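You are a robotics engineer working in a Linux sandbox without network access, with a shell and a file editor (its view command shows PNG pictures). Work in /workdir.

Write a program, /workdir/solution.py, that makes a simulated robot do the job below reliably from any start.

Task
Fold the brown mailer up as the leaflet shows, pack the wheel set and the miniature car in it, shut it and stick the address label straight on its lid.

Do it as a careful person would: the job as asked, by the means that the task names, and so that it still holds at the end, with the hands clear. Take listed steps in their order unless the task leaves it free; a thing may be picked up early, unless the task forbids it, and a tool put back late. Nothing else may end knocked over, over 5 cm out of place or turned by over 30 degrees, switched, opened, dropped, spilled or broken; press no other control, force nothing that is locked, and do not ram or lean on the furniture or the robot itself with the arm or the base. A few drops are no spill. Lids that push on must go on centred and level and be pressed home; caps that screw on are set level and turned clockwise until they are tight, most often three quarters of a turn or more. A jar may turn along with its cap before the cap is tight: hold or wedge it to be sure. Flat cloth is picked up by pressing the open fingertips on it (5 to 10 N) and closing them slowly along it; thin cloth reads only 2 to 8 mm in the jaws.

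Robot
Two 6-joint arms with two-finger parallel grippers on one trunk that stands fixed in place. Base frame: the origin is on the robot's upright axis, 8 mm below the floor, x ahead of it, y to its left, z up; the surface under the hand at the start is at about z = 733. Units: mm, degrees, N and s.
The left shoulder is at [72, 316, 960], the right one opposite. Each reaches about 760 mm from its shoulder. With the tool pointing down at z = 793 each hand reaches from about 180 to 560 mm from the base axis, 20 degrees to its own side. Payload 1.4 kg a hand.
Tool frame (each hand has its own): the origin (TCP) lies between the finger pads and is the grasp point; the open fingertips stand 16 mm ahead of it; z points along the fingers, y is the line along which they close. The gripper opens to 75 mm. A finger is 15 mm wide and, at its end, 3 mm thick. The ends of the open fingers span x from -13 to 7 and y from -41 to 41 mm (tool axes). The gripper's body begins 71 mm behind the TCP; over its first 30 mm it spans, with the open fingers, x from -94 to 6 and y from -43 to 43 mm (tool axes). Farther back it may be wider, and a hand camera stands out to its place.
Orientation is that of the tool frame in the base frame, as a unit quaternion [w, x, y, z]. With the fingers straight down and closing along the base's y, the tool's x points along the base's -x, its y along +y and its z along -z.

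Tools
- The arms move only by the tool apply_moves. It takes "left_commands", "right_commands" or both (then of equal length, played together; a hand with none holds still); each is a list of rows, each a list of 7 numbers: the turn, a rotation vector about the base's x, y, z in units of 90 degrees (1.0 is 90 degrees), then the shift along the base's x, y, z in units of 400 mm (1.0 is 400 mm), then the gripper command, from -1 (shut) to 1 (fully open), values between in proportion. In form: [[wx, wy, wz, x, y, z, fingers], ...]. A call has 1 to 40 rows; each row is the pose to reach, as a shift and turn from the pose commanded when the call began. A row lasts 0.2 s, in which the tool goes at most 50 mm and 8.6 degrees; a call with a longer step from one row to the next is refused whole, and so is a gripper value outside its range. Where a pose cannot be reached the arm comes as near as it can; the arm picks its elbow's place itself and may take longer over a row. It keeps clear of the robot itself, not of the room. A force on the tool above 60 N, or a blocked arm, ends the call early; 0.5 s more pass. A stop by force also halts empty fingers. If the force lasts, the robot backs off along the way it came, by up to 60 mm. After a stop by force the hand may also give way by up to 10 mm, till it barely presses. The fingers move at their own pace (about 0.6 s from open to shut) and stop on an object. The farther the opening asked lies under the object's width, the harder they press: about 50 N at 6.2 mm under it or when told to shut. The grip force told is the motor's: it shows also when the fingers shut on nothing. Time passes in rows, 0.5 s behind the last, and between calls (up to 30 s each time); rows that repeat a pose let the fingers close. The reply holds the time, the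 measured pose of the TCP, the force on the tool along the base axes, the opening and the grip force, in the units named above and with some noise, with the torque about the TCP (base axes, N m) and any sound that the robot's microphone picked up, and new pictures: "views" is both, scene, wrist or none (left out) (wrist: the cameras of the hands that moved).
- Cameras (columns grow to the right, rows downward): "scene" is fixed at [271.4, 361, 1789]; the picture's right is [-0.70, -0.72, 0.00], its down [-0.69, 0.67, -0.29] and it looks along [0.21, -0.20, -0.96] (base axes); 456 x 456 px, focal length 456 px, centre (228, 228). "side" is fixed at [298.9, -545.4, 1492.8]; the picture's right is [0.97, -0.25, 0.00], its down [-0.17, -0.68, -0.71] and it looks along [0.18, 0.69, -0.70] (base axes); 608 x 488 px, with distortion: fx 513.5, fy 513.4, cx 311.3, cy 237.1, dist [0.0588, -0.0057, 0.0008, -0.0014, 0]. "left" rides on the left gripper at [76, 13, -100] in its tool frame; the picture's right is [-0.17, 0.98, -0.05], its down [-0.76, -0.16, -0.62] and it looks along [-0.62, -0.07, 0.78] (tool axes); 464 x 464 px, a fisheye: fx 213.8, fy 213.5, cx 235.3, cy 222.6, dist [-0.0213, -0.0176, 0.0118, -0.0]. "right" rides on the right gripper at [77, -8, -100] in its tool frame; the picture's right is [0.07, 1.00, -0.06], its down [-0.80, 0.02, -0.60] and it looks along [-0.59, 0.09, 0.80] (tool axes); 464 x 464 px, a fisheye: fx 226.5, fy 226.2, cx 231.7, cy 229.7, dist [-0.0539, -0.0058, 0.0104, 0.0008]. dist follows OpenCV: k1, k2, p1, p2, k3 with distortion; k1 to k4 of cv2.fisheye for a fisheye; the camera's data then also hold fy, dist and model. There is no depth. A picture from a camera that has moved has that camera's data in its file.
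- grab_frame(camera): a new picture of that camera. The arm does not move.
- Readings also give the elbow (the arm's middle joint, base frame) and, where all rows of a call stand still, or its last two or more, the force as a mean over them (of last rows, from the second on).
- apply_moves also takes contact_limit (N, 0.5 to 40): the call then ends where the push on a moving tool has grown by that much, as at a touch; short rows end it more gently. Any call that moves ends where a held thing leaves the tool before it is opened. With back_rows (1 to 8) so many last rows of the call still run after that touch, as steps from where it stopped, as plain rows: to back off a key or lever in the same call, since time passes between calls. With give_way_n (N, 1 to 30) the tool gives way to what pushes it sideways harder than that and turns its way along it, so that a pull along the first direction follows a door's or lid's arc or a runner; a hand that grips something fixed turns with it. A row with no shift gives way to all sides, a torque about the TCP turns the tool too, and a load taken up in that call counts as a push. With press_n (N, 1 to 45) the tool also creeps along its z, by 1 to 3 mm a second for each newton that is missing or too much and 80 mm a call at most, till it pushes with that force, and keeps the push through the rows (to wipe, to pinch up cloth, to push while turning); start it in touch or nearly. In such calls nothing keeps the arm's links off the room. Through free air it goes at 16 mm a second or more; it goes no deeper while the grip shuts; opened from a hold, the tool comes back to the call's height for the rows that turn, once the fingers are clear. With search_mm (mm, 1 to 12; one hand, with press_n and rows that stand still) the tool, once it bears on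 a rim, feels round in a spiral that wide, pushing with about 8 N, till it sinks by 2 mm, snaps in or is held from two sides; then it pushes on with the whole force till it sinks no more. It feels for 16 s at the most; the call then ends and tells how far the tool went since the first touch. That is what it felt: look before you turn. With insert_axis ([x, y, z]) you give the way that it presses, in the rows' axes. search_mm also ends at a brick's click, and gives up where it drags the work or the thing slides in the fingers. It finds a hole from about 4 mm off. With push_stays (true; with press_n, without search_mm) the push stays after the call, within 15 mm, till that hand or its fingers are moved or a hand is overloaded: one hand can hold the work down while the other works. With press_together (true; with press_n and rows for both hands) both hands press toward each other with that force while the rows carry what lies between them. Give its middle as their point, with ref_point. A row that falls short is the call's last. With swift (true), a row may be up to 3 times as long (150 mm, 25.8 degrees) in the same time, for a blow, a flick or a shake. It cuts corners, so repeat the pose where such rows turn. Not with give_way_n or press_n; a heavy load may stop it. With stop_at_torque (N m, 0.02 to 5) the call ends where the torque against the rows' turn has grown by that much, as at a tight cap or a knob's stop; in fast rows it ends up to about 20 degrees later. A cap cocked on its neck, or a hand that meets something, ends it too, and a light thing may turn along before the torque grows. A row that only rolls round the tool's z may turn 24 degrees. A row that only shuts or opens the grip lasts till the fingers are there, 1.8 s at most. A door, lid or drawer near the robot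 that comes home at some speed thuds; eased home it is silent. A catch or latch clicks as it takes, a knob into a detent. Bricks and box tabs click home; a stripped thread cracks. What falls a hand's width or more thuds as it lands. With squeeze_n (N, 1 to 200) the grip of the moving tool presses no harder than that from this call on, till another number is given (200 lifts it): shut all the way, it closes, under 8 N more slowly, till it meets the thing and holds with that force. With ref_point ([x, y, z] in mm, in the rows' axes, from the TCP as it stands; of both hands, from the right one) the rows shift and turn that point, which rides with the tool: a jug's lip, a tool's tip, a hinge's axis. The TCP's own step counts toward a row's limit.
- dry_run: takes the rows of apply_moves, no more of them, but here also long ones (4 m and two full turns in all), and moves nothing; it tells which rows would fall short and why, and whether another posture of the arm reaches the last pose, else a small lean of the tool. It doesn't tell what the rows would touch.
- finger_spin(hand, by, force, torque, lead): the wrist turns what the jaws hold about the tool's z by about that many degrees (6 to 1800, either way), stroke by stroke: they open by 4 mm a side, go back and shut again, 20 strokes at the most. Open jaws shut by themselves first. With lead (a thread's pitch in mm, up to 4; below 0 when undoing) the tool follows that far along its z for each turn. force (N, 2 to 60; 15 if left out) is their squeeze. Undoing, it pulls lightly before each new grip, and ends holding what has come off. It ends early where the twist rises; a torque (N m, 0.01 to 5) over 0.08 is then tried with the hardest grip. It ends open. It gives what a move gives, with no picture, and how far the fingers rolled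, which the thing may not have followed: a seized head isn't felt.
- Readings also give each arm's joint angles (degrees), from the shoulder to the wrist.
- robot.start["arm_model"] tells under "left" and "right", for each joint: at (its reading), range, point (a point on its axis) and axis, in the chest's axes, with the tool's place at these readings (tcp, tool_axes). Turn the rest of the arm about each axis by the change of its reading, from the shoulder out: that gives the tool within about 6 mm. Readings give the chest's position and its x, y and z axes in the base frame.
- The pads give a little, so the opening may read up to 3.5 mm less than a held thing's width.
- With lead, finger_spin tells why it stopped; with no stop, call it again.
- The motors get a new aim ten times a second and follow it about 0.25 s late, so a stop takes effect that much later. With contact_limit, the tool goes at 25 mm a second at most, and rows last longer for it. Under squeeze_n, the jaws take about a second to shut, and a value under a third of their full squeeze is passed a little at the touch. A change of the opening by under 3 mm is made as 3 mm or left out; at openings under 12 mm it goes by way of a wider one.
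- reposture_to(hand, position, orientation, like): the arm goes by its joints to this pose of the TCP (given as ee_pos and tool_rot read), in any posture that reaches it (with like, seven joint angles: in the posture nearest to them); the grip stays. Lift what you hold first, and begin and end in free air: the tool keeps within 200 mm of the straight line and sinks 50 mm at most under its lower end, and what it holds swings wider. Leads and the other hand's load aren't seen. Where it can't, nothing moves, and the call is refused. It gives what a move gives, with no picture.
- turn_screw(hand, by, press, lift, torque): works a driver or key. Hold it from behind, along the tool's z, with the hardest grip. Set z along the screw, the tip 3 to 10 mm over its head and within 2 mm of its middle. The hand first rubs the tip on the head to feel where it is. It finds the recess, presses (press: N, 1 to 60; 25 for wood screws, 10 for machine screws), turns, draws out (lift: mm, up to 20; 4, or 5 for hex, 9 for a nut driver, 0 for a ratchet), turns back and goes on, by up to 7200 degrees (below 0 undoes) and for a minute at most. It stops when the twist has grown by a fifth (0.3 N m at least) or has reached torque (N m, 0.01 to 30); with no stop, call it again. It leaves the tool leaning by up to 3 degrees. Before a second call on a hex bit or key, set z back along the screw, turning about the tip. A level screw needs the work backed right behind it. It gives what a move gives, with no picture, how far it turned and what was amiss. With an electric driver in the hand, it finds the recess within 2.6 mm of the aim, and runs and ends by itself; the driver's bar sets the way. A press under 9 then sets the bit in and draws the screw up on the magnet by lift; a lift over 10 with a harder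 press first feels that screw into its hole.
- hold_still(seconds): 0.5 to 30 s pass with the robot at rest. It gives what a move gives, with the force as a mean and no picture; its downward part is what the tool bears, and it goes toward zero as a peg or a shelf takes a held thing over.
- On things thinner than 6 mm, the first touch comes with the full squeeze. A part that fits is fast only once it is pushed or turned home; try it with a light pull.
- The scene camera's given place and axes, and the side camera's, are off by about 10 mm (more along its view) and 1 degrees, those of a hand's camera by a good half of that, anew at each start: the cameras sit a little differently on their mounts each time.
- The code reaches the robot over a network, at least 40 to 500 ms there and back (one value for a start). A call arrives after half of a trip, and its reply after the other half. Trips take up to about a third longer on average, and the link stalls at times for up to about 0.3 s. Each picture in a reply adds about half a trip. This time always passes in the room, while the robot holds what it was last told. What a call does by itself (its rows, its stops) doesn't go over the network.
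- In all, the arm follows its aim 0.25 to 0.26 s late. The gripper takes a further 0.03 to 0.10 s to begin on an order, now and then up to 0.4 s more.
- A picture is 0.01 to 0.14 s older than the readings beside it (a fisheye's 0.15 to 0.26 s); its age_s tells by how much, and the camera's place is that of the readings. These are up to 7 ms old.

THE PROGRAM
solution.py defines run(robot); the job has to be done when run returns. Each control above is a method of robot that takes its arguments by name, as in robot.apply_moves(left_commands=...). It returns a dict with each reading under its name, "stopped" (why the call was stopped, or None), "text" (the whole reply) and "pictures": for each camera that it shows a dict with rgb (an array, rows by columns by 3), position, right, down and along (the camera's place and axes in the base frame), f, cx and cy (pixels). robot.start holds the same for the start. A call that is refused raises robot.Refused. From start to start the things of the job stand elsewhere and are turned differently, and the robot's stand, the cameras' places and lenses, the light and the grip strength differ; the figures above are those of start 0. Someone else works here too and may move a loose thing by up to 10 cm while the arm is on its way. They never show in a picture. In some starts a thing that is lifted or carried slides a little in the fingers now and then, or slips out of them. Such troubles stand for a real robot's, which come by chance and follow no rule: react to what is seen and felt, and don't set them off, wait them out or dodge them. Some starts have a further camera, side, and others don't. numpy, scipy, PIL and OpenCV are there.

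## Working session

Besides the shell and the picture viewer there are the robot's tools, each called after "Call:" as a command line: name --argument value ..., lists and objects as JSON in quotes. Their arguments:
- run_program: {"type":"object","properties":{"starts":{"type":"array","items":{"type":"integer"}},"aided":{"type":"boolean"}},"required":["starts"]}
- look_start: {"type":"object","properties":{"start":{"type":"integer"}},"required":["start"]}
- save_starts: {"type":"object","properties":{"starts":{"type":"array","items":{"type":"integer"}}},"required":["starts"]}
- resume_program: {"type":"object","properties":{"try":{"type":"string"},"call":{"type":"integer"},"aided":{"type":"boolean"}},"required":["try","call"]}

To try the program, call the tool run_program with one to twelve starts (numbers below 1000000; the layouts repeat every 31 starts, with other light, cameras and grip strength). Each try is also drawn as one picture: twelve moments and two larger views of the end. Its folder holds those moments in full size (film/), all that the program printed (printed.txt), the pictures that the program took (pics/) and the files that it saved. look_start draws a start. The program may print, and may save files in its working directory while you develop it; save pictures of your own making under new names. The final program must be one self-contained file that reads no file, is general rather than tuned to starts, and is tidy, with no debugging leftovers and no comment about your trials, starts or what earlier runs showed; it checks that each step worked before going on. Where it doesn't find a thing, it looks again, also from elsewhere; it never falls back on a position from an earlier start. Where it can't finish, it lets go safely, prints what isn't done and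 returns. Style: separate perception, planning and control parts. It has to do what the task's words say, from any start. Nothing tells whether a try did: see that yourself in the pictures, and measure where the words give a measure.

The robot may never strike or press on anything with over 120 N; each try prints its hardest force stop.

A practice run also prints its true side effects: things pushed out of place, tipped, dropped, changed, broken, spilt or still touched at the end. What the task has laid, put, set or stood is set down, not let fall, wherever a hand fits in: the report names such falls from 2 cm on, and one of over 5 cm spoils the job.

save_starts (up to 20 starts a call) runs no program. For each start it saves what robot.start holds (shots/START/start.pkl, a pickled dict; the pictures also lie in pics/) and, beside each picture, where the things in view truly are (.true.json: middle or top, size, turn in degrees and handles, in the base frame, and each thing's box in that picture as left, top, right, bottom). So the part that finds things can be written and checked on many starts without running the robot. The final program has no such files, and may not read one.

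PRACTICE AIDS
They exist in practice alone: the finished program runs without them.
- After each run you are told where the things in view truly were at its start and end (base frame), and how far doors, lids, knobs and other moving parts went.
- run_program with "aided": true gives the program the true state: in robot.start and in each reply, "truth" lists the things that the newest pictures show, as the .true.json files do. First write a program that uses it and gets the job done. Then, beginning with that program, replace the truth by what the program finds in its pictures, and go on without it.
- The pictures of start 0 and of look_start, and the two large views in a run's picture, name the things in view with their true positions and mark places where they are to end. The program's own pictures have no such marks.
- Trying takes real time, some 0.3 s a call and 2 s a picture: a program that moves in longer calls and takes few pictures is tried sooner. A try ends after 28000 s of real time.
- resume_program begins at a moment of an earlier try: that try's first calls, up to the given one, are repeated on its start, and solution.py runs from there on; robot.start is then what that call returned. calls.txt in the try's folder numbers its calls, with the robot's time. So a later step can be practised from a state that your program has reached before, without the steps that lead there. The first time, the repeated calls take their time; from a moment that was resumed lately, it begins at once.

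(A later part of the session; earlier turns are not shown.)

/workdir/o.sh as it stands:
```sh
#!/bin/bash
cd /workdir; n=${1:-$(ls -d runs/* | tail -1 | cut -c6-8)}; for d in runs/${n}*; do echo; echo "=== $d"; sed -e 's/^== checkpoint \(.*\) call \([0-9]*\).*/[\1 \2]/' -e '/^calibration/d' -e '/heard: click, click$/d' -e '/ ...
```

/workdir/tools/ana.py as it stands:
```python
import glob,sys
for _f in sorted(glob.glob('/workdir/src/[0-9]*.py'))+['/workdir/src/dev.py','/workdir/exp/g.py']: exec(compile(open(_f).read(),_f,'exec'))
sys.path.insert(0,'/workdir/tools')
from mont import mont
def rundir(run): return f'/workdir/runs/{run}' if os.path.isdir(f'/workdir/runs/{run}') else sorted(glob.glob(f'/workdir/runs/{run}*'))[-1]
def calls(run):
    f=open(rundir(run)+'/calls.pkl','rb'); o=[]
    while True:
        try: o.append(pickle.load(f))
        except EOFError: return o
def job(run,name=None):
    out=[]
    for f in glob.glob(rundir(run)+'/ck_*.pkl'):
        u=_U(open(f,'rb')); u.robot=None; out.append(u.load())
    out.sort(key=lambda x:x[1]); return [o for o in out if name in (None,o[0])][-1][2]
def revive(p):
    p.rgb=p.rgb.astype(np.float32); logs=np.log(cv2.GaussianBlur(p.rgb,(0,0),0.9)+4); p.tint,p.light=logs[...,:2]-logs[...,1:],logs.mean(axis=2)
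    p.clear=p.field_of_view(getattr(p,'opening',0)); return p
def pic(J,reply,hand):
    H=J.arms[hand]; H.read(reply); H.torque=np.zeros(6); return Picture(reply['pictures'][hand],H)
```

Call:
run_program --starts '[210,211,212,213,214,215,216,218]' --aided true

```text
start 210: the program ran to its end; ended at 1224 s after 520 calls; force stops 0; side effects: none; picture: runs/124_start210/film.png
truly, at the start (base frame, mm): brown mailer middle [381.0, 20.0, 735.0], turned 162.0 degrees; wheel set middle [525.0, 185.0, 743.0], turned 81.0 degrees; brown mailer inside top [380.0, 17.0, 737.0], turned 162.0 degrees; miniature car middle [409.0, 296.0, 743.0], turned 40.0 degrees; address label middle [385.0, -402.0, 809.0], turned -96.0 degrees; brown mailer lid middle [328.0, -140.0, 735.0], turned to -0.0 degrees (shut 90.0, open 0.0); brown mailer back wall middle [354.0, -61.0, 735.0], turned to -0.0 degrees (shut 90.0, open 0.0); brown mailer right lid wing middle [233.0, -108.0, 735.0], turned to 0.0 degrees (shut 90.0, open 0.0); brown mailer right back ear middle [252.0, -25.0, 735.0], turned to 0.0 degrees (shut 90.0, open 0.0); brown mailer tuck flap middle [303.0, -215.0, 735.0], turned to -0.0 degrees (shut 90.0, open 0.0); brown mailer left lid wing middle [423.0, -171.0, 735.0], turned to 0.0 degrees (shut 90.0, open 0.0); brown mailer left back ear middle [458.0, -93.0, 735.0], turned to 0.0 degrees (shut 90.0, open 0.0); brown mailer right outer wall middle [267.0, 58.0, 735.0], turned to -0.0 degrees (shut 90.0, open 0.0); brown mailer right wall top middle [234.0, 69.0, 735.0], turned to -0.0 degrees (shut 90.0, open 0.0); brown mailer left outer wall middle [495.0, -17.0, 735.0], turned to -0.0 degrees (shut 90.0, open 0.0); brown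 mailer right inner wall middle [202.0, 80.0, 735.0], turned to -0.0 degrees (shut 90.0, open 0.0)
truly, at the end (base frame, mm): brown mailer middle [414.0, 93.0, 735.0], turned -91.0 degrees; wheel set middle [413.0, 70.0, 746.0], turned 179.0 degrees; brown mailer inside top [418.0, 93.0, 737.0], turned -91.0 degrees; address label middle [386.0, 89.0, 799.0], turned -86.0 degrees; brown mailer left wall top middle [415.0, 179.0, 798.0], turned to 90.6 degrees (shut 90.0, open 0.0); brown mailer lid middle [415.0, 93.0, 796.0], turned to 91.4 degrees (shut 90.0, open 0.0); brown mailer back wall middle [467.0, 93.0, 767.0], turned to 91.1 degrees (shut 90.0, open 0.0); brown mailer left lid wing middle [416.0, 169.0, 773.0], turned to 94.1 degrees (shut 90.0, open 0.0); brown mailer left back ear middle [445.0, 178.0, 765.0], turned to 89.5 degrees (shut 90.0, open 0.0); brown mailer left inner wall middle [415.0, 175.0, 767.0], turned to 88.7 degrees (shut 90.0, open 0.0); brown mailer left outer wall middle [415.0, 182.0, 767.0], turned to 89.6 degrees (shut 90.0, open 0.0); brown mailer left front ear middle [385.0, 179.0, 766.0], turned to 89.5 degrees (shut 90.0, open 0.0); brown mailer right wall top middle [413.0, 8.0, 798.0], turned to 93.7 degrees (shut 90.0, open 0.0); brown mailer tuck flap middle [363.0, 94.0, 766.0], turned to 88.2 degrees (shut 90.0, open 0.0); brown mailer front wall middle [360.0, 94.0, 767.0], turned to 89.2 degrees (shut 90.0, open 0.0); brown mailer right lid wing middle [415.0, 17.0, 773.0], turned to 91.1 degrees (shut 90.0, open 0.0)
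truly, parts that move: brown mailer lid turns from 90 (shut) to 0 (open) degrees: -0 at the start, -25.5 to 91.5 on the way, 91.4 at the end; brown mailer back wall turns from 90 (shut) to 0 (open) degrees: -0 at the start, -0.2 to 153.2 on the way, 91.1 at the end; brown mailer right lid wing turns from 90 (shut) to 0 (open) degrees: 0 at the start, 0 to 160.8 on the way, 91.1 at the end; brown mailer right back ear turns from 90 (shut) to 0 (open) degrees: 0 at the start, -52.2 to 166.8 on the way, 89.9 at the end; brown mailer tuck flap turns from 90 (shut) to 0 (open) degrees: -0 at the start, -56.3 to 120.4 on the way, 88.2 at the end; brown mailer left lid wing turns from 90 (shut) to 0 (open) degrees: 0 at the start, -7.4 to 161.5 on the way, 94.1 at the end; brown mailer left back ear turns from 90 (shut) to 0 (open) degrees: 0 at the start, -52.2 to 167.6 on the way, 89.5 at the end; brown mailer right outer wall turns from 90 (shut) to 0 (open) degrees: -0 at the start, -0.1 to 90.6 on the way, 89.6 at the end

start 211: the program ran to its end; ended at 122 s after 40 calls; force stops 0; side effects: none; picture: runs/124_start211/film.png
truly, at the start (base frame, mm): brown mailer middle [425.0, -39.0, 719.0], turned -116.0 degrees; wheel set middle [595.0, 216.0, 727.0], turned -139.0 degrees; brown mailer inside top [428.0, -41.0, 721.0], turned -116.0 degrees; miniature car middle [470.0, 262.0, 728.0], turned -164.0 degrees; address label middle [330.0, -469.0, 793.0], turned -96.0 degrees; brown mailer left front ear middle [397.0, 95.0, 719.0], turned to -0.0 degrees (shut 90.0, open 0.0); brown mailer left wall top middle [493.0, 100.0, 719.0], turned to 0.0 degrees (shut 90.0, open 0.0); brown mailer left outer wall middle [477.0, 68.0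, 719.0], turned to -0.0 degrees (shut 90.0, open 0.0); brown mailer left inner wall middle [508.0, 130.0, 719.0], turned to 0.0 degrees (shut 90.0, open 0.0); brown mailer front wall middle [349.0, -2.0, 719.0], turned to 0.0 degrees (shut 90.0, open 0.0); brown mailer right front ear middle [302.0, -100.0, 719.0], turned to -0.0 degrees (shut 90.0, open 0.0); brown mailer right wall top middle [356.0, -178.0, 719.0], turned to 0.0 degrees (shut 90.0, open 0.0); brown mailer right inner wall middle [341.0, -209.0, 719.0], turned to 0.0 degrees (shut 90.0, open 0.0); brown mailer right outer wall middle [372.0, -147.0, 719.0], turned to -0.0 degrees (shut 90.0, open 0.0); brown mailer left back ear middle [547.0, 21.0, 719.0], turned to 0.0 degrees (shut 90.0, open 0.0); brown mailer right back ear middle [452.0, -174.0, 719.0], turned to 0.0 degrees (shut 90.0, open 0.0)
truly, at the end (base frame, mm): brown mailer middle [425.0, -39.0, 719.0], turned -116.0 degrees; wheel set middle [595.0, 216.0, 727.0], turned -139.0 degrees; brown mailer inside top [428.0, -41.0, 721.0], turned -116.0 degrees; miniature car middle [628.0, 344.0, 728.0], turned -175.0 degrees; address label middle [330.0, -469.0, 793.0], turned -96.0 degrees; brown mailer left front ear middle [397.0, 95.0, 719.0], turned to -0.0 degrees (shut 90.0, open 0.0); brown mailer left outer wall middle [477.0, 68.0, 719.0], turned to -0.0 degrees (shut 90.0, open 0.0); brown mailer front wall middle [349.0, -2.0, 719.0], turned to 0.0 degrees (shut 90.0, open 0.0); brown mailer left wall top middle [493.0, 100.0, 719.0], turned to 0.0 degrees (shut 90.0, open 0.0); brown mailer left inner wall middle [508.0, 130.0, 719.0], turned to 0.0 degrees (shut 90.0, open 0.0); label feeder middle [373.0, -474.0,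 755.0], turned -96.0 degrees; brown mailer left back ear middle [547.0, 21.0, 719.0], turned to 0.0 degrees (shut 90.0, open 0.0); brown mailer right front ear middle [302.0, -100.0, 719.0], turned to -0.0 degrees (shut 90.0, open 0.0); brown mailer back wall middle [501.0, -77.0, 719.0], turned to -0.0 degrees (shut 90.0, open 0.0); brown mailer right outer wall middle [372.0, -147.0, 719.0], turned to -0.0 degrees (shut 90.0, open 0.0); brown mailer left lid wing middle [620.0, -24.0, 719.0], turned to 0.0 degrees (shut 90.0, open 0.0)
truly, parts that move: brown mailer left front ear turns from 90 (shut) to 0 (open) degrees: -0 at the start, -0 to -0 on the way, -0 at the end; brown mailer left wall top turns from 90 (shut) to 0 (open) degrees: 0 at the start, 0 to 0 on the way, 0 at the end; brown mailer left outer wall turns from 90 (shut) to 0 (open) degrees: -0 at the start, -0 to -0 on the way, -0 at the end; brown mailer left inner wall turns from 90 (shut) to 0 (open) degrees: 0 at the start, 0 to 0 on the way, 0 at the end; brown mailer front wall turns from 90 (shut) to 0 (open) degrees: 0 at the start, 0 to 0 on the way, 0 at the end; brown mailer right front ear turns from 90 (shut) to 0 (open) degrees: -0 at the start, -0 to -0 on the way, -0 at the end; brown mailer right wall top turns from 90 (shut) to 0 (open) degrees: 0 at the start, 0 to 0 on the way, 0 at the end; brown mailer right inner wall turns from 90 (shut) to 0 (open) degrees: 0 at the start, 0 to 0 on the way, 0 at the end

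start 212: the program ran to its end; ended at 1446 s after 519 calls; force stops 0; side effects: none; picture: runs/124_start212/film.png
truly, at the start (base frame, mm): brown mailer middle [497.0, 304.0, 719.0], turned 127.0 degrees; wheel set middle [420.0, 551.0, 726.0], turned 60.0 degrees; brown mailer inside top [493.0, 301.0, 720.0], turned 127.0 degrees; miniature car middle [322.0, 513.0, 727.0], turned -117.0 degrees; address label middle [648.0, -175.0, 793.0], turned -115.0 degrees; brown mailer tuck flap middle [298.0, 155.0, 719.0], turned to -0.0 degrees (shut 90.0, open 0.0); brown mailer left lid wing middle [422.0, 122.0, 719.0], turned to 0.0 degrees (shut 90.0, open 0.0); brown mailer right lid wing middle [302.0, 282.0, 719.0], turned to 0.0 degrees (shut 90.0, open 0.0); brown mailer lid middle [362.0, 202.0, 719.0], turned to -0.0 degrees (shut 90.0, open 0.0); brown mailer right back ear middle [365.0, 340.0, 719.0], turned to 0.0 degrees (shut 90.0, open 0.0); brown mailer right inner wall middle [383.0, 455.0, 719.0], turned to 0.0 degrees (shut 90.0, open 0.0); brown mailer right wall top middle [403.0, 427.0, 719.0], turned to 0.0 degrees (shut 90.0, open 0.0); brown mailer right outer wall middle [424.0, 400.0, 719.0], turned to -0.0 degrees (shut 90.0, open 0.0); brown mailer left back ear middle [495.0, 167.0, 719.0], turned to 0.0 degrees (shut 90.0, open 0.0); brown mailer back wall middle [428.0, 252.0, 719.0], turned to -0.0 degrees (shut 90.0, open 0.0); brown mailer right front ear middle [498.0, 441.0, 719.0], turned to -0.0 degrees (shut 90.0, open 0.0)
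truly, at the end (base frame, mm): brown mailer middle [433.0, 95.0, 719.0], turned -89.0 degrees; wheel set middle [429.0, 72.0, 729.0], turned 1.0 degrees; brown mailer inside top [437.0, 95.0, 720.0], turned -89.0 degrees; miniature car middle [430.0, 130.0, 730.0], turned 179.0 degrees; address label middle [433.0, 93.0, 781.0], turned -88.0 degrees; lemon jelly jar middle [591.0, -501.0, 749.0], turned -46.0 degrees; brown mailer left wall top middle [431.0, 180.0, 782.0], turned to 89.0 degrees (shut 90.0, open 0.0); brown mailer left front ear middle [401.0, 179.0, 749.0], turned to 89.5 degrees (shut 90.0, open 0.0); brown mailer left outer wall middle [431.0, 183.0, 751.0], turned to 89.6 degrees (shut 90.0, open 0.0); brown mailer left inner wall middle [431.0, 176.0, 751.0], turned to 90.3 degrees (shut 90.0, open 0.0); brown mailer left lid wing middle [432.0, 170.0, 757.0], turned to 94.4 degrees (shut 90.0, open 0.0); cherry jelly jar middle [610.0, -584.0, 749.0], turned -80.0 degrees; brown mailer left back ear middle [460.0, 181.0, 749.0], turned to 89.5 degrees (shut 90.0, open 0.0)
truly, parts that move: brown mailer tuck flap turns from 90 (shut) to 0 (open) degrees: -0 at the start, -56 to 118.4 on the way, 88.2 at the end; brown mailer left lid wing turns from 90 (shut) to 0 (open) degrees: 0 at the start, -7.6 to 162.4 on the way, 94.4 at the end; brown mailer right lid wing turns from 90 (shut) to 0 (open) degrees: 0 at the start, 0 to 162.8 on the way, 95 at the end; brown mailer lid turns from 90 (shut) to 0 (open) degrees: -0 at the start, -19.7 to 91.5 on the way, 91.4 at the end; brown mailer right back ear turns from 90 (shut) to 0 (open) degrees: 0 at the start, -53.3 to 168.3 on the way, 89.5 at the end; brown mailer right inner wall turns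 from 90 (shut) to 0 (open) degrees: 0 at the start, -0.4 to 106.9 on the way, 86.8 at the end; brown mailer right wall top turns from 90 (shut) to 0 (open) degrees: 0 at the start, 0 to 98.2 on the way, 92.6 at the end; brown mailer right outer wall turns from 90 (shut) to 0 (open) degrees: -0 at the start, -0.1 to 90.6 on the way, 89.6 at the end

start 213: the program ran to its end; ended at 1439 s after 539 calls; force stops 0; side effects: none; picture: runs/124_start213/film.png
truly, at the start (base frame, mm): brown mailer middle [339.0, 10.0, 732.0], turned -112.0 degrees; wheel set middle [541.0, 218.0, 739.0], turned 63.0 degrees; brown mailer inside top [343.0, 8.0, 733.0], turned -112.0 degrees; miniature car middle [354.0, 259.0, 741.0], turned 146.0 degrees; address label middle [435.0, -402.0, 806.0], turned -131.0 degrees; brown mailer right outer wall middle [294.0, -102.0, 732.0], turned to -0.0 degrees (shut 90.0, open 0.0); brown mailer left wall top middle [397.0, 153.0, 732.0], turned to 0.0 degrees (shut 90.0, open 0.0); brown mailer left outer wall middle [384.0, 121.0, 732.0], turned to -0.0 degrees (shut 90.0, open 0.0); brown mailer left inner wall middle [410.0, 185.0, 732.0], turned to 0.0 degrees (shut 90.0, open 0.0); brown mailer right wall top middle [281.0, -134.0, 732.0], turned to 0.0 degrees (shut 90.0, open 0.0); brown mailer right back ear middle [376.0, -122.0, 732.0], turned to 0.0 degrees (shut 90.0, open 0.0); brown mailer left front ear middle [302.0, 141.0, 732.0], turned to -0.0 degrees (shut 90.0, open 0.0); brown mailer right inner wall middle [268.0, -166.0, 732.0], turned to 0.0 degrees (shut 90.0, open 0.0); brown mailer right front ear middle [221.0, -60.0, 732.0], turned to -0.0 degrees (shut 90.0, open 0.0);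 brown mailer back wall middle [418.0, -22.0, 732.0], turned to -0.0 degrees (shut 90.0, open 0.0); brown mailer left back ear middle [457.0, 79.0, 732.0], turned to 0.0 degrees (shut 90.0, open 0.0)
truly, at the end (base frame, mm): brown mailer middle [409.0, 92.0, 732.0], turned -92.0 degrees; wheel set middle [404.0, 71.0, 742.0], turned 177.0 degrees; brown mailer inside top [413.0, 92.0, 733.0], turned -92.0 degrees; miniature car middle [405.0, 128.0, 744.0], turned 177.0 degrees; address label middle [408.0, 93.0, 794.0], turned -91.0 degrees; lemon jelly jar middle [232.0, -687.0, 762.0], turned -65.0 degrees; grape jelly jar middle [322.0, -697.0, 762.0], turned -116.0 degrees; peach jelly jar middle [377.0, -669.0, 762.0], turned -137.0 degrees; label feeder middle [468.0, -430.0, 768.0], turned -131.0 degrees; cherry jelly jar middle [223.0, -772.0, 762.0], turned -99.0 degrees; mint jelly jar middle [313.0, -781.0, 762.0], turned -48.0 degrees; jelly jar lid middle [409.0, -726.0, 736.0], turned -96.0 degrees; brown mailer left wall top middle [412.0, 177.0, 795.0], turned to 90.3 degrees (shut 90.0, open 0.0); brown mailer left front ear middle [382.0, 178.0, 762.0], turned to 89.5 degrees (shut 90.0, open 0.0); jelly jar lid middle [401.0, -801.0, 736.0], turned -96.0 degrees; brown mailer left outer wall middle [412.0, 181.0, 764.0], turned to 89.6 degrees (shut 90.0, open 0.0)
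truly, parts that move: brown mailer right outer wall turns from 90 (shut) to 0 (open) degrees: -0 at the start, -0.1 to 90.5 on the way, 89.6 at the end; brown mailer left wall top turns from 90 (shut) to 0 (open) degrees: 0 at the start, 0 to 92.3 on the way, 90.3 at the end; brown mailer left outer wall turns from 90 (shut) to 0 (open) degrees: -0 at the start, -0.1 to 90.6 on the way, 89.6 at the end; brown mailer left inner wall turns from 90 (shut) to 0 (open) degrees: 0 at the start, -0.1 to 123.7 on the way, 89 at the end; brown mailer right wall top turns from 90 (shut) to 0 (open) degrees: 0 at the start, 0 to 97.9 on the way, 92.9 at the end; brown mailer right back ear turns from 90 (shut) to 0 (open) degrees: 0 at the start, -41.2 to 169.6 on the way, 90 at the end; brown mailer left front ear turns from 90 (shut) to 0 (open) degrees: -0 at the start, -73.6 to 172 on the way, 89.5 at the end; brown mailer right inner wall turns from 90 (shut) to 0 (open) degrees: 0 at the start, -0.3 to 108.2 on the way, 86.4 at the end

start 214: the program ran to its end; ended at 1261 s after 526 calls; force stops 0; side effects: none; picture: runs/124_start214/film.png
truly, at the start (base frame, mm): brown mailer middle [483.0, 93.0, 720.0], turned -168.0 degrees; wheel set middle [367.0, 301.0, 727.0], turned 179.0 degrees; brown mailer inside top [484.0, 89.0, 721.0], turned -168.0 degrees; miniature car middle [494.0, 321.0, 729.0], turned 42.0 degrees; address label middle [555.0, -312.0, 793.0], turned -89.0 degrees; brown mailer right lid wing middle [420.0, -93.0, 720.0], turned to 0.0 degrees (shut 90.0, open 0.0); brown mailer right back ear middle [394.0, -11.0, 720.0], turned to 0.0 degrees (shut 90.0, open 0.0); brown mailer right inner wall middle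 [298.0, 54.0, 720.0], turned to -0.0 degrees (shut 90.0, open 0.0); brown mailer right wall top middle [332.0, 61.0, 720.0], turned to -0.0 degrees (shut 90.0, open 0.0); brown mailer right outer wall middle [366.0, 68.0, 720.0], turned to -0.0 degrees (shut 90.0, open 0.0); brown mailer lid middle [518.0, -72.0, 720.0], turned to -0.0 degrees (shut 90.0, open 0.0); brown mailer back wall middle [501.0, 10.0, 720.0], turned to -0.0 degrees (shut 90.0, open 0.0); brown mailer tuck flap middle [535.0, -150.0, 720.0], turned to -0.0 degrees (shut 90.0, open 0.0); brown mailer right front ear middle [359.0, 152.0, 720.0], turned to -0.0 degrees (shut 90.0, open 0.0); brown mailer front wall middle [465.0, 176.0, 720.0], turned to 0.0 degrees (shut 90.0, open 0.0); brown mailer left lid wing middle [616.0, -51.0, 720.0], turned to 0.0 degrees (shut 90.0, open 0.0)
truly, at the end (base frame, mm): brown mailer middle [416.0, 102.0, 720.0], turned -89.0 degrees; wheel set middle [412.0, 80.0, 730.0], turned -179.0 degrees; brown mailer inside top [420.0, 102.0, 721.0], turned -89.0 degrees; miniature car middle [413.0, 139.0, 732.0], turned 0.0 degrees; address label middle [394.0, 101.0, 782.0], turned -88.0 degrees; lemon jelly jar middle [505.0, -528.0, 750.0], turned -38.0 degrees; grape jelly jar middle [582.0, -502.0, 750.0], turned -115.0 degrees; cherry jelly jar middle [537.0, -664.0, 750.0], turned -83.0 degrees; brown mailer left wall top middle [415.0, 187.0, 783.0], turned to 88.8 degrees (shut 90.0, open 0.0); brown mailer left front ear middle [384.0, 187.0, 750.0], turned to 89.5 degrees (shut 90.0, open 0.0); brown mailer left outer wall middle [415.0, 191.0, 751.0], turned to 89.6 degrees (shut 90.0, open 0.0); brown mailer left inner wall middle [415.0, 183.0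, 752.0], turned to 90.5 degrees (shut 90.0, open 0.0); brown mailer left lid wing middle [416.0, 178.0, 757.0], turned to 93.1 degrees (shut 90.0, open 0.0)
truly, parts that move: brown mailer right lid wing turns from 90 (shut) to 0 (open) degrees: 0 at the start, 0 to 162 on the way, 94.3 at the end; brown mailer right back ear turns from 90 (shut) to 0 (open) degrees: 0 at the start, -61.5 to 168.9 on the way, 89.6 at the end; brown mailer right inner wall turns from 90 (shut) to 0 (open) degrees: -0 at the start, -0.4 to 109.5 on the way, 85.6 at the end; brown mailer right wall top turns from 90 (shut) to 0 (open) degrees: -0 at the start, -0 to 98.2 on the way, 93.8 at the end; brown mailer right outer wall turns from 90 (shut) to 0 (open) degrees: -0 at the start, -0.2 to 90.6 on the way, 89.6 at the end; brown mailer lid turns from 90 (shut) to 0 (open) degrees: -0 at the start, -24.1 to 91.5 on the way, 91.3 at the end; brown mailer back wall turns from 90 (shut) to 0 (open) degrees: -0 at the start, -0.2 to 155.9 on the way, 91.2 at the end; brown mailer tuck flap turns from 90 (shut) to 0 (open) degrees: -0 at the start, -55.8 to 125.2 on the way, 88.2 at the end

start 215: the program ran to its end; ended at 1187 s after 487 calls; force stops 0; side effects: none; picture: runs/124_start215/film.png
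truly, at the start (base frame, mm): brown mailer middle [428.0, 20.0, 720.0], turned 118.0 degrees; wheel set middle [550.0, 220.0, 727.0], turned -86.0 degrees; brown mailer inside top [424.0, 18.0, 722.0], turned 118.0 degrees; miniature car middle [306.0, 269.0, 729.0], turned 83.0 degrees; address label middle [289.0, -434.0, 794.0], turned -103.0 degrees; brown mailer right wall top middle [355.0, 157.0, 720.0], turned to 0.0 degrees (shut 90.0, open 0.0); brown mailer right outer wall middle [371.0, 126.0, 720.0], turned to -0.0 degrees (shut 90.0, open 0.0); brown mailer right inner wall middle [339.0, 187.0, 720.0], turned to 0.0 degrees (shut 90.0, open 0.0); brown mailer right front ear middle [450.0, 155.0, 720.0], turned to -0.0 degrees (shut 90.0, open 0.0); brown mailer right back ear middle [303.0, 77.0, 720.0], turned to 0.0 degrees (shut 90.0, open 0.0); brown mailer front wall middle [502.0, 60.0, 720.0], turned to 0.0 degrees (shut 90.0, open 0.0); brown mailer back wall middle [353.0, -20.0, 720.0], turned to -0.0 degrees (shut 90.0, open 0.0); brown mailer right lid wing middle [232.0, 29.0, 720.0], turned to 0.0 degrees (shut 90.0, open 0.0); brown mailer left lid wing middle [326.0, -147.0, 720.0], turned to 0.0 degrees (shut 90.0, open 0.0); brown mailer lid middle [279.0, -59.0, 720.0], turned to -0.0 degrees (shut 90.0, open 0.0); brown mailer tuck flap middle [209.0, -96.0, 720.0], turned to -0.0 degrees (shut 90.0, open 0.0)
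truly, at the end (base frame, mm): brown mailer middle [417.0, 89.0, 720.0], turned -90.0 degrees; wheel set middle [414.0, 65.0, 730.0], turned -1.0 degrees; brown mailer inside top [421.0, 89.0, 722.0], turned -90.0 degrees; miniature car middle [411.0, 126.0, 732.0], turned -180.0 degrees; address label middle [419.0, 84.0, 783.0], turned -91.0 degrees; label feeder middle [331.0, -444.0, 756.0], turned -103.0 degrees; lemon jelly jar middle [289.0, -751.0, 751.0], turned -61.0 degrees; grape jelly jar middle [379.0, -755.0, 751.0], turned -112.0 degrees; peach jelly jar middle [472.0, -699.0, 751.0], turned -78.0 degrees; crate cover middle [52.0, 789.0, 797.0], its own corners [[-215.0, 495.0, 799.0], [284.0, 482.0, 797.0], [318.0, 1081.0, 797.0], [-181.0, 1094.0, 798.0]], 100% lying open; cherry jelly jar middle [286.0, -836.0, 751.0], turned -95.0 degrees; brown mailer left wall top middle [417.0, 174.0, 783.0], turned to 88.5 degrees (shut 90.0, open 0.0); brown mailer left front ear middle [387.0, 174.0, 750.0], turned to 89.5 degrees (shut 90.0, open 0.0); brown mailer left outer wall middle [417.0, 178.0, 752.0], turned to 89.6 degrees (shut 90.0, open 0.0); brown mailer left inner wall middle [417.0, 171.0, 752.0], turned to 90.9 degrees (shut 90.0, open 0.0); mint jelly jar middle [376.0, -840.0, 751.0], turned -44.0 degrees
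truly, parts that move: brown mailer right wall top turns from 90 (shut) to 0 (open) degrees: 0 at the start, 0 to 92.3 on the way, 90.5 at the end; brown mailer right outer wall turns from 90 (shut) to 0 (open) degrees: -0 at the start, -0.1 to 90.6 on the way, 89.6 at the end; brown mailer right inner wall turns from 90 (shut) to 0 (open) degrees: 0 at the start, -0.4 to 107.5 on the way, 88.8 at the end; brown mailer right front ear turns from 90 (shut) to 0 (open) degrees: -0 at the start, -73.9 to 172 on the way, 90 at the end; brown mailer right back ear turns from 90 (shut) to 0 (open) degrees: 0 at the start, -52 to 168.4 on the way, 90.1 at the end; brown mailer front wall turns from 90 (shut) to 0 (open) degrees: 0 at the start, 0 to 159.8 on the way, 89.3 at the end; brown mailer back wall turns from 90 (shut) to 0 (open) degrees: -0 at the start, -0 to 153.1 on the way, 91.1 at the end; brown mailer right lid wing turns from 90 (shut) to 0 (open) degrees: 0 at the start, 0 to 160.3 on the way, 93.5 at the end

start 216: the program ran to its end; ended at 943 s after 332 calls; force stops 0; side effects: swap wheels is still touched; picture: runs/124_start216/film.png
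truly, at the start (base frame, mm): brown mailer middle [456.0, -43.0, 724.0], turned 44.0 degrees; wheel set middle [486.0, 219.0, 731.0], turned -127.0 degrees; brown mailer inside top [453.0, -40.0, 725.0], turned 44.0 degrees; miniature car middle [733.0, 166.0, 733.0], turned -135.0 degrees; address label middle [346.0, -408.0, 797.0], turned -92.0 degrees; brown mailer left inner wall middle [319.0, -173.0, 724.0], turned to 0.0 degrees (shut 90.0, open 0.0); brown mailer left wall top middle [344.0, -150.0, 724.0], turned to 0.0 degrees (shut 90.0, open 0.0); brown mailer left outer wall middle [369.0, -126.0, 724.0], turned to -0.0 degrees (shut 90.0, open 0.0); brown mailer left front ear middle [435.0, -178.0, 724.0], turned to -0.0 degrees (shut 90.0, open 0.0); brown mailer left back ear middle [319.0, -57.0, 724.0], turned to 0.0 degrees (shut 90.0, open 0.0); brown mailer front wall middle [514.0, -104.0, 724.0], turned to 0.0 degrees (shut 90.0, open 0.0); label feeder middle [389.0, -409.0, 760.0], turned -92.0 degrees; brown mailer back wall middle [397.0, 19.0, 724.0], turned to -0.0 degrees (shut 90.0, open 0.0); brown mailer left lid wing middle [267.0, 10.0, 724.0], turned to 0.0 degrees (shut 90.0, open 0.0); brown mailer lid middle [339.0, 79.0, 724.0], turned to -0.0 degrees (shut 90.0, open 0.0); brown mailer right front ear middle [592.0, -29.0, 724.0], turned to -0.0 degrees (shut 90.0, open 0.0)
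truly, at the end (base frame, mm): brown mailer middle [434.0, 14.0, 724.0], turned -90.0 degrees; wheel set middle [326.0, -59.0, 1015.0], turned 130.0 degrees; brown mailer inside top [438.0, 14.0, 725.0], turned -90.0 degrees; miniature car middle [659.0, 232.0, 733.0], turned 176.0 degrees; address label middle [346.0, -408.0, 797.0], turned -92.0 degrees; brown mailer tuck flap middle [499.0, 13.0, 917.0], turned to -16.3 degrees (shut 90.0, open 0.0); brown mailer right lid wing middle [489.0, -87.0, 839.0], turned to 0.0 degrees (shut 90.0, open 0.0); brown mailer lid middle [489.0, 13.0, 839.0], turned to -0.7 degrees (shut 90.0, open 0.0); brown mailer right wall top middle [433.0, -72.0, 787.0], turned to 90.1 degrees (shut 90.0, open 0.0); brown mailer right front ear middle [403.0, -71.0, 754.0], turned to 89.6 degrees (shut 90.0, open 0.0); brown mailer front wall middle [380.0, 14.0, 755.0], turned to 89.4 degrees (shut 90.0, open 0.0); brown mailer right inner wall middle [433.0, -68.0, 756.0], turned to 89.2 degrees (shut 90.0, open 0.0); brown mailer right outer wall middle [433.0, -75.0, 755.0], turned to 89.6 degrees (shut 90.0, open 0.0); label feeder middle [389.0, -409.0, 760.0], turned -92.0 degrees; brown mailer left lid wing middle [489.0, 114.0, 839.0], turned to 0.0 degrees (shut 90.0, open 0.0); brown mailer left wall top middle [434.0, 99.0, 787.0], turned to 88.3 degrees (shut 90.0, open 0.0)
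truly, parts that move: brown mailer left inner wall turns from 90 (shut) to 0 (open) degrees: 0 at the start, -0.3 to 135.3 on the way, 91 at the end; brown mailer left wall top turns from 90 (shut) to 0 (open) degrees: 0 at the start, 0 to 90.6 on the way, 88.3 at the end; brown mailer left outer wall turns from 90 (shut) to 0 (open) degrees: -0 at the start, -0.1 to 90.6 on the way, 89.6 at the end; brown mailer left front ear turns from 90 (shut) to 0 (open) degrees: -0 at the start, -74.4 to 172 on the way, 89.5 at the end; brown mailer left back ear turns from 90 (shut) to 0 (open) degrees: 0 at the start, -56.9 to 167.2 on the way, 89.5 at the end; brown mailer front wall turns from 90 (shut) to 0 (open) degrees: 0 at the start, 0 to 159.9 on the way, 89.4 at the end; brown mailer back wall turns from 90 (shut) to 0 (open) degrees: -0 at the start, -0 to 154.5 on the way, 89.4 at the end; brown mailer left lid wing turns from 90 (shut) to 0 (open) degrees: 0 at the start, 0 to 0 on the way, 0 at the end

start 218: the program ran to its end; ended at 1696 s after 686 calls; force stops 0; side effects: none; picture: runs/124_start218/film.png
truly, at the start (base frame, mm): brown mailer middle [363.0, 183.0, 727.0], turned 138.0 degrees; wheel set middle [241.0, 414.0, 734.0], turned 87.0 degrees; brown mailer inside top [360.0, 180.0, 729.0], turned 138.0 degrees; miniature car middle [379.0, 397.0, 735.0], turned -36.0 degrees; address label middle [514.0, -137.0, 801.0], turned -84.0 degrees; brown mailer lid middle [249.0, 59.0, 727.0], turned to -0.0 degrees (shut 90.0, open 0.0); brown mailer left lid wing middle [323.0, -9.0, 727.0], turned to 0.0 degrees (shut 90.0, open 0.0); brown mailer tuck flap middle [195.0, 0.0, 727.0], turned to -0.0 degrees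 (shut 90.0, open 0.0); brown mailer back wall middle [305.0, 121.0, 727.0], turned to -0.0 degrees (shut 90.0, open 0.0); brown mailer left back ear middle [386.0, 48.0, 727.0], turned to 0.0 degrees (shut 90.0, open 0.0); brown mailer right lid wing middle [175.0, 127.0, 727.0], turned to 0.0 degrees (shut 90.0, open 0.0); brown mailer right front ear middle [339.0, 318.0, 727.0], turned to -0.0 degrees (shut 90.0, open 0.0); brown mailer right inner wall middle [223.0, 311.0, 727.0], turned to 0.0 degrees (shut 90.0, open 0.0); brown mailer right wall top middle [248.0, 288.0, 727.0], turned to 0.0 degrees (shut 90.0, open 0.0); brown mailer right outer wall middle [274.0, 264.0, 727.0], turned to -0.0 degrees (shut 90.0, open 0.0); brown mailer right back ear middle [226.0, 195.0, 727.0], turned to 0.0 degrees (shut 90.0, open 0.0)
truly, at the end (base frame, mm): brown mailer middle [407.0, 108.0, 727.0], turned -90.0 degrees; wheel set middle [401.0, 85.0, 737.0], turned -2.0 degrees; brown mailer inside top [411.0, 108.0, 729.0], turned -90.0 degrees; miniature car middle [405.0, 140.0, 738.0], turned -2.0 degrees; address label middle [342.0, -211.0, 726.0], turned -123.0 degrees; brown mailer left wall top middle [407.0, 193.0, 790.0], turned to 90.1 degrees (shut 90.0, open 0.0); brown mailer lid middle [407.0, 108.0, 788.0], turned to 91.4 degrees (shut 90.0, open 0.0); brown mailer left lid wing middle [408.0, 183.0, 765.0], turned to 93.6 degrees (shut 90.0, open 0.0); brown mailer left back ear middle [436.0, 193.0, 757.0], turned to 89.5 degrees (shut 90.0, open 0.0); brown mailer left inner wall middle [407.0, 189.0, 759.0], turned to 89.3 degrees (shut 90.0, open 0.0); brown mailer left outer wall middle [407.0, 196.0, 759.0], turned to 89.6 degrees (shut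 90.0, open 0.0); brown mailer left front ear middle [376.0, 193.0, 758.0], turned to 89.5 degrees (shut 90.0, open 0.0); brown mailer back wall middle [459.0, 108.0, 759.0], turned to 91.2 degrees (shut 90.0, open 0.0); brown mailer tuck flap middle [356.0, 108.0, 757.0], turned to 88.2 degrees (shut 90.0, open 0.0); brown mailer front wall middle [353.0, 108.0, 758.0], turned to 89.2 degrees (shut 90.0, open 0.0); brown mailer right wall top middle [406.0, 22.0, 790.0], turned to 90.2 degrees (shut 90.0, open 0.0)
truly, parts that move: brown mailer lid turns from 90 (shut) to 0 (open) degrees: -0 at the start, -23.7 to 91.5 on the way, 91.4 at the end; brown mailer left lid wing turns from 90 (shut) to 0 (open) degrees: 0 at the start, -5.8 to 161.5 on the way, 93.6 at the end; brown mailer tuck flap turns from 90 (shut) to 0 (open) degrees: -0 at the start, -57.7 to 116.2 on the way, 88.2 at the end; brown mailer back wall turns from 90 (shut) to 0 (open) degrees: -0 at the start, -0.3 to 150.4 on the way, 91.2 at the end; brown mailer left back ear turns from 90 (shut) to 0 (open) degrees: 0 at the start, -41.8 to 168.7 on the way, 89.5 at the end; brown mailer right lid wing turns from 90 (shut) to 0 (open) degrees: 0 at the start, 0 to 160.6 on the way, 93.7 at the end; brown mailer right front ear turns from 90 (shut) to 0 (open) degrees: -0 at the start, -69.8 to 172 on the way, 89.9 at the end; brown mailer right inner wall turns from 90 (shut) to 0 (open) degrees: 0 at the start, 0 to 135.9 on the way, 89.1 at the end
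```

```bash
cd /workdir; ./o.sh | grep -v '^label r\|l\[-15 \|r\[42 -71'
```

```text
=== runs/124_start210
table [252.1 452.3 740.1] -8 492.0 feeder [417. -406.8] -96 stations 410,40,10:2 420,20,-90:1 450,20,-90:0 450,20,-90:1 450,20,-90:1 400,100,-90:4
[survey 20][slide_blank 90]
 #92 fit 0.69 [5 0 1]
 #101 l[0 245 10] e[-2 11 4] F[0 -1 -8] w73 flap=11
 #114 r[-45 -79 11] e[-6 30 -7] F[0 -7 -27] w15 
[prise_edges 131][back_wall 165][front_wall 188][right_ears 230][left_ears 278][left_wall 300][right_wall 329][pack 365][crease_lid 418]
#438 stopped in row 2 (left hand): the held thing left the tool
#441 stopped in row 3 (left hand): the held thing left the tool
 #446 r[118 -25 100] e[2 1 -12] F[1 0 1] w0 
[shut 455]
label l [1.9 -11.9 -1.1]
label l [-0.4 -0.3 -0.3]
FORCED MISS
[stick_label 476]
label l [4.9 -27.4 4.5]
run | do | smooth_label | <run_path>.Failure: the label lies askew on the lid

=== runs/124_start211
table [296.1 410.4 717.8] -1 456.0 feeder [384.4 -470.1] -96 stations 420,20,0:1 440,0,-90:0 440,0,-90:0 440,0,-90:0 440,0,-90:0 420,100,-90:3
[survey 20]
locate_good | locate_good | tries | <run_path>.Failure: the miniature car was not found

=== runs/124_start212
table [195.2 581.2 716. ] 15 472.0 feeder [676.1 -195.4] -117 stations 430,60,10:2 440,120,-90:6 440,0,-90:0 440,0,-90:0 440,0,-90:2 420,100,-90:3
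[survey 22][slide_blank 110][prise_edges 138][back_wall 172][front_wall 197][right_ears 239]
 #271 l[-50 40 16] e[2 9 10] F[1 1 -1] w0 lbe=166 B=72
[left_ears 287][left_wall 308][right_wall 330][pack 366]
 #379 l[-35 85 149] e[2 -4 10] F[0 3 -3] w2 flap=112 lW=-8 lid=-20 B=84
[crease_lid 419]
[shut 451]
label l [3.8 -7.2 0. ]
[stick_label 469]
label l [1.5 0.8 0.4]
[smooth_label 513]
=== runs/124_start213
table [202.3 458.1 736.2] 1 448.0 feeder [462.1 -421.7] -132 stations 410,40,10:1 420,0,-90:1 420,0,-90:1 450,20,-90:0 450,20,-90:1 400,100,-90:3
[survey 20]
 #78 fit 0.46 [-1 3 1]
[slide_blank 111]
 #120 l[0 236 23] e[-5 -3 -14] F[-4 2 -37] w35 flap=16
 #121 l[0 242 10] e[-5 -19 -9] F[-2 6 -25] w0 
[prise_edges 139][back_wall 173]
 #197 fit 0.59 [0 -1 -1]
[front_wall 199][right_ears 241][left_ears 280]
 #314 l[-76 30 20] e[-3 -13 -13] F[0 0 -27] w28 lT=92
[left_wall 318][right_wall 350][pack 386][crease_lid 439]
[shut 471]
label l [2.6 -6. -0.7]
[stick_label 489]
label l [-0.4 -0.4 0.7]
[smooth_label 533]
=== runs/124_start214
table [221.1 529.2 720.4] 9 480.0 feeder [589.9 -325.5] -90 stations 420,40,10:1 430,20,-90:0 430,20,-90:0 430,20,-90:0 430,20,-90:2 410,100,-90:3
[survey 20]
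 #60 fit 0.27 [43 0 0]
 #71 fit 0.49 [2 1 1]
[slide_blank 105]
 #128 r[-45 -72 25] e[3 28 -21] F[0 -2 -32] w10 F=4
Backing off: the right hand did not get to its place
[prise_edges 150][back_wall 184]
[front_wall 207][right_ears 249][left_ears 288][left_wall 307]
 #316 fit 0.81 [1 -2 0] rI=20(16)
[right_wall 332][pack 368][crease_lid 421]
#441 stopped in row 2 (left hand): the held thing left the tool
 #449 r[118 -25 100] e[2 -1 -14] F[0 -1 0] w0 
[shut 458]
label l [-1.5 -8.6 -0.4]
FORCED MISS
[stick_label 476]
label l [1.2 -20.6 1.1]
[smooth_label 520]
=== runs/124_start215
table [207.9 397. 721.7] -1 480.0 feeder [329.5 -440.8] -102 stations 420,40,10:1 440,0,-90:0 440,0,-90:0 440,0,-90:0 440,0,-90:0 410,100,-90:3
[survey 20]
 #55 fit 0.65 [4 -1 0]
[slide_blank 81][prise_edges 109][back_wall 143]
[front_wall 167][right_ears 209][left_ears 248][left_wall 273][right_wall 295][pack 331][crease_lid 384]
[shut 416]
 #423 r[0 -18 -3] e[2 -13 3] F[-3 10 -3] w31 
label l [-0.4 4.2 -1.5]
label l [-2.2 -2.9 0.7]
[stick_label 437]
label l [5.6 2.7 -1.1]
[smooth_label 481]
=== runs/124_start216
table [372.9 433. 721.3] -12 456.0 feeder [401.4 -402.5] -87 stations 420,40,10:1 440,20,-90:0 440,20,-90:0 440,20,-90:0 440,20,-90:1 410,100,-90:3
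[survey 20]
 #24 l[495 228 728] e[-1 0 12] F[2 1 -5] w75 
Backing off: the hand came down on something
[slide_blank 93]
 #107 fit 0.66 [5 1 1]
[prise_edges 121][back_wall 155]
[front_wall 178][right_ears 220][left_ears 259][left_wall 280]
 #289 fit 0.75 [1 0 0] rI=22(18)
[right_wall 304]
locate_good | locate_good | tries | <run_path>.Failure: the wheel set was not found

=== runs/124_start218
table [56.2 537.9 730.2] 13 480.0 feeder [563.3 -124.1] -84 stations 390,120,10:17 410,-120,-90:6 410,-80,-90:8 410,40,-90:0 380,-60,-100:3 410,120,-9
[survey 20][slide_blank 90]
#97 left hand out of reach (row 8: meet the robot's body; short by 5.0 mm and 1.0 degrees)
 #104 l[0 253 94] e[16 -6 3] F[0 1 3] w73 
 #117 r[-45 -72 25] e[-11 10 -11] F[1 -3 -32] w39 F=4
 #118 r[-45 -79 11] e[-2 25 -8] F[0 -8 -29] w0 moved[1 -7 0] t0
 #130 r[-45 -72 25] e[-12 2 -5] F[0 1 -35] w62 F=38
[prise_edges 135][back_wall 169]
#174 left hand out of reach (row 8: meet the robot's body; short by 13.0 mm and 2.0 degrees)
[front_wall 195]
 #224 fit 0.79 [-2 4 -1]
[right_ears 238]
#259 left hand out of reach (row 9: meet the robot's body; short by 7.0 mm and 2.0 degrees)
[left_ears 289]
 #305 l[-76 30 20] e[-3 -11 -11] F[-1 0 -27] w28 
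[left_wall 309][right_wall 340][pack 385][crease_lid 438]
[shut 470]
label l [0.8 -3.8 -0.3]
FORCED MISS
[stick_label 488]
label l None
 #534 fit 0.97 [3 7 -1]
label l None
label l None
label l None
label l None
label l None
label l None
label l None
label l None
label l None
 #609 fit 0.97 [3 7 -1]
label l None
label l None
label l None
label l None
label l None
label l None
label l None
label l None
label l None
 #684 fit 0.96 [3 7 -1]
label l None
label l None
do | smooth_label | tries | <run_path>.Failure: the label does not stay on the lid
```

```bash
cd /workdir && cat tools/mont.py tools/tc.py tools/gd.py; ls runs/124_start211/pics | grep png | tail -10 | tr '\n' ' '; ls runs/124_start216/pics | grep png | tail -14 | tr '\n' ' '; python3 - <<'E'
import cv2,numpy as np,glob
f=sorted(glob.glob('/workdir/runs/124_start211/pics/*left.png'))[-8:-2]
I=[cv2.imread(k) for k in f]
cv2.imwrite('/workdir/v/a.png',np.vstack([np.hstack(I[:3]),np.hstack(I[3:])]))
E
```

```text
import sys, cv2, numpy as np
def mont(files, cols, scale=1.0, labels=None):
    ims=[cv2.imread(f) if isinstance(f,str) else f for f in files]
    ims=[cv2.resize(i,None,fx=scale,fy=scale,interpolation=cv2.INTER_CUBIC if scale>1 else cv2.INTER_AREA) for i in ims]
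    h=max(i.shape[0] for i in ims); w=max(i.shape[1] for i in ims)
    rows=(len(ims)+cols-1)//cols
    out=np.zeros((rows*h,cols*w,3),np.uint8)
    for k,i in enumerate(ims):
        r,c=divmod(k,cols); out[r*h:r*h+i.shape[0],c*w:c*w+i.shape[1]]=i
        if labels: cv2.putText(out,str(labels[k]),(c*w+4,r*h+16),0,0.55,(0,255,0),2)
    return out
if __name__=='__main__':
    o,cols,scale=sys.argv[1],int(sys.argv[2]),float(sys.argv[3])
    fs=sys.argv[4:]
    cv2.imwrite(o,mont(fs,cols,scale,[f.split('/')[-1][:-4] if not f.startswith('shots') else f.split('/')[1] for f in fs]))
exec(open('/workdir/tools/ana.py').read())
C=calls(sys.argv[1]); a,b=map(int,sys.argv[2:4]); J=job(os.environ.get("JOB",sys.argv[1])); off=int(os.environ.get('OFF',0)); last=''
for n in range(a,b+1):
    name,kw,r=C[n-off]
    if 'left_ee_pos' not in r: continue
    T,ang=truth_of(r); box=J.W@true_box(r) if 'brown mailer' in T else box; s=''
    for h in HANDS:
        H=J.arms[h]; H.read(r); H.torque*=0
        if h+'_commands' in kw or os.environ.get('BOTH'): s+=' %s%s F%s w%.0f'%(h[0].upper() if h+'_commands' in kw else h[0],(box.inverse()@H.tip.p).round().astype(int),(-box.R.T@H.force).round().astype(int),H.width)
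    t=truth_line(r).split(); print(n,s,*[x for x in t if x not in last]); last=t
exec(open('/workdir/tools/ana.py').read())
for a in sys.argv[1:]:
    run,i,j=a.split(':'); C=calls(run); J=job(run); H=J.arms[LEFT]; print(run); last={}; off=int(os.environ.get('OFF',0))
    for n in range(int(i),int(j)+1):
        name,kw,r=C[n-off]
        if 'left_commands' not in kw or name=='dry_run': continue
        T,_=truth_of(r); H.read(r); H.torque*=0; s=''
        for k in (WHEEL_SET,CAR):
            if k in T:
                v='%s%s %.0f t%d'%(k[0],(J.W@T[k]['centre']).round().astype(int),T[k]['yaw'],T[k].get('tilt',0))
                if v!=last.get(k): s+=' '+v
                last[k]=v
        print(n,H.tip.p.round().astype(int),'lean%.0f'%np.degrees(np.arccos(-H.tip.R[2,2])),'F%.0f w%.0f g%.0f'%(-H.force[2],H.width,H.squeeze),s)
027_left.png 029_right.png 032_left.png 047_left.png 049_left.png 050_left.png 051_left.png 053_left.png 054_left.png 055_left.png 337_right.png 353_right.png 357_left.png 358_left.png 360_left.png 373_left.png 374_left.png 376_left.png 377_left.png 378_left.png 379_left.png 380_left.png 381_left.png 382_left.png 
```

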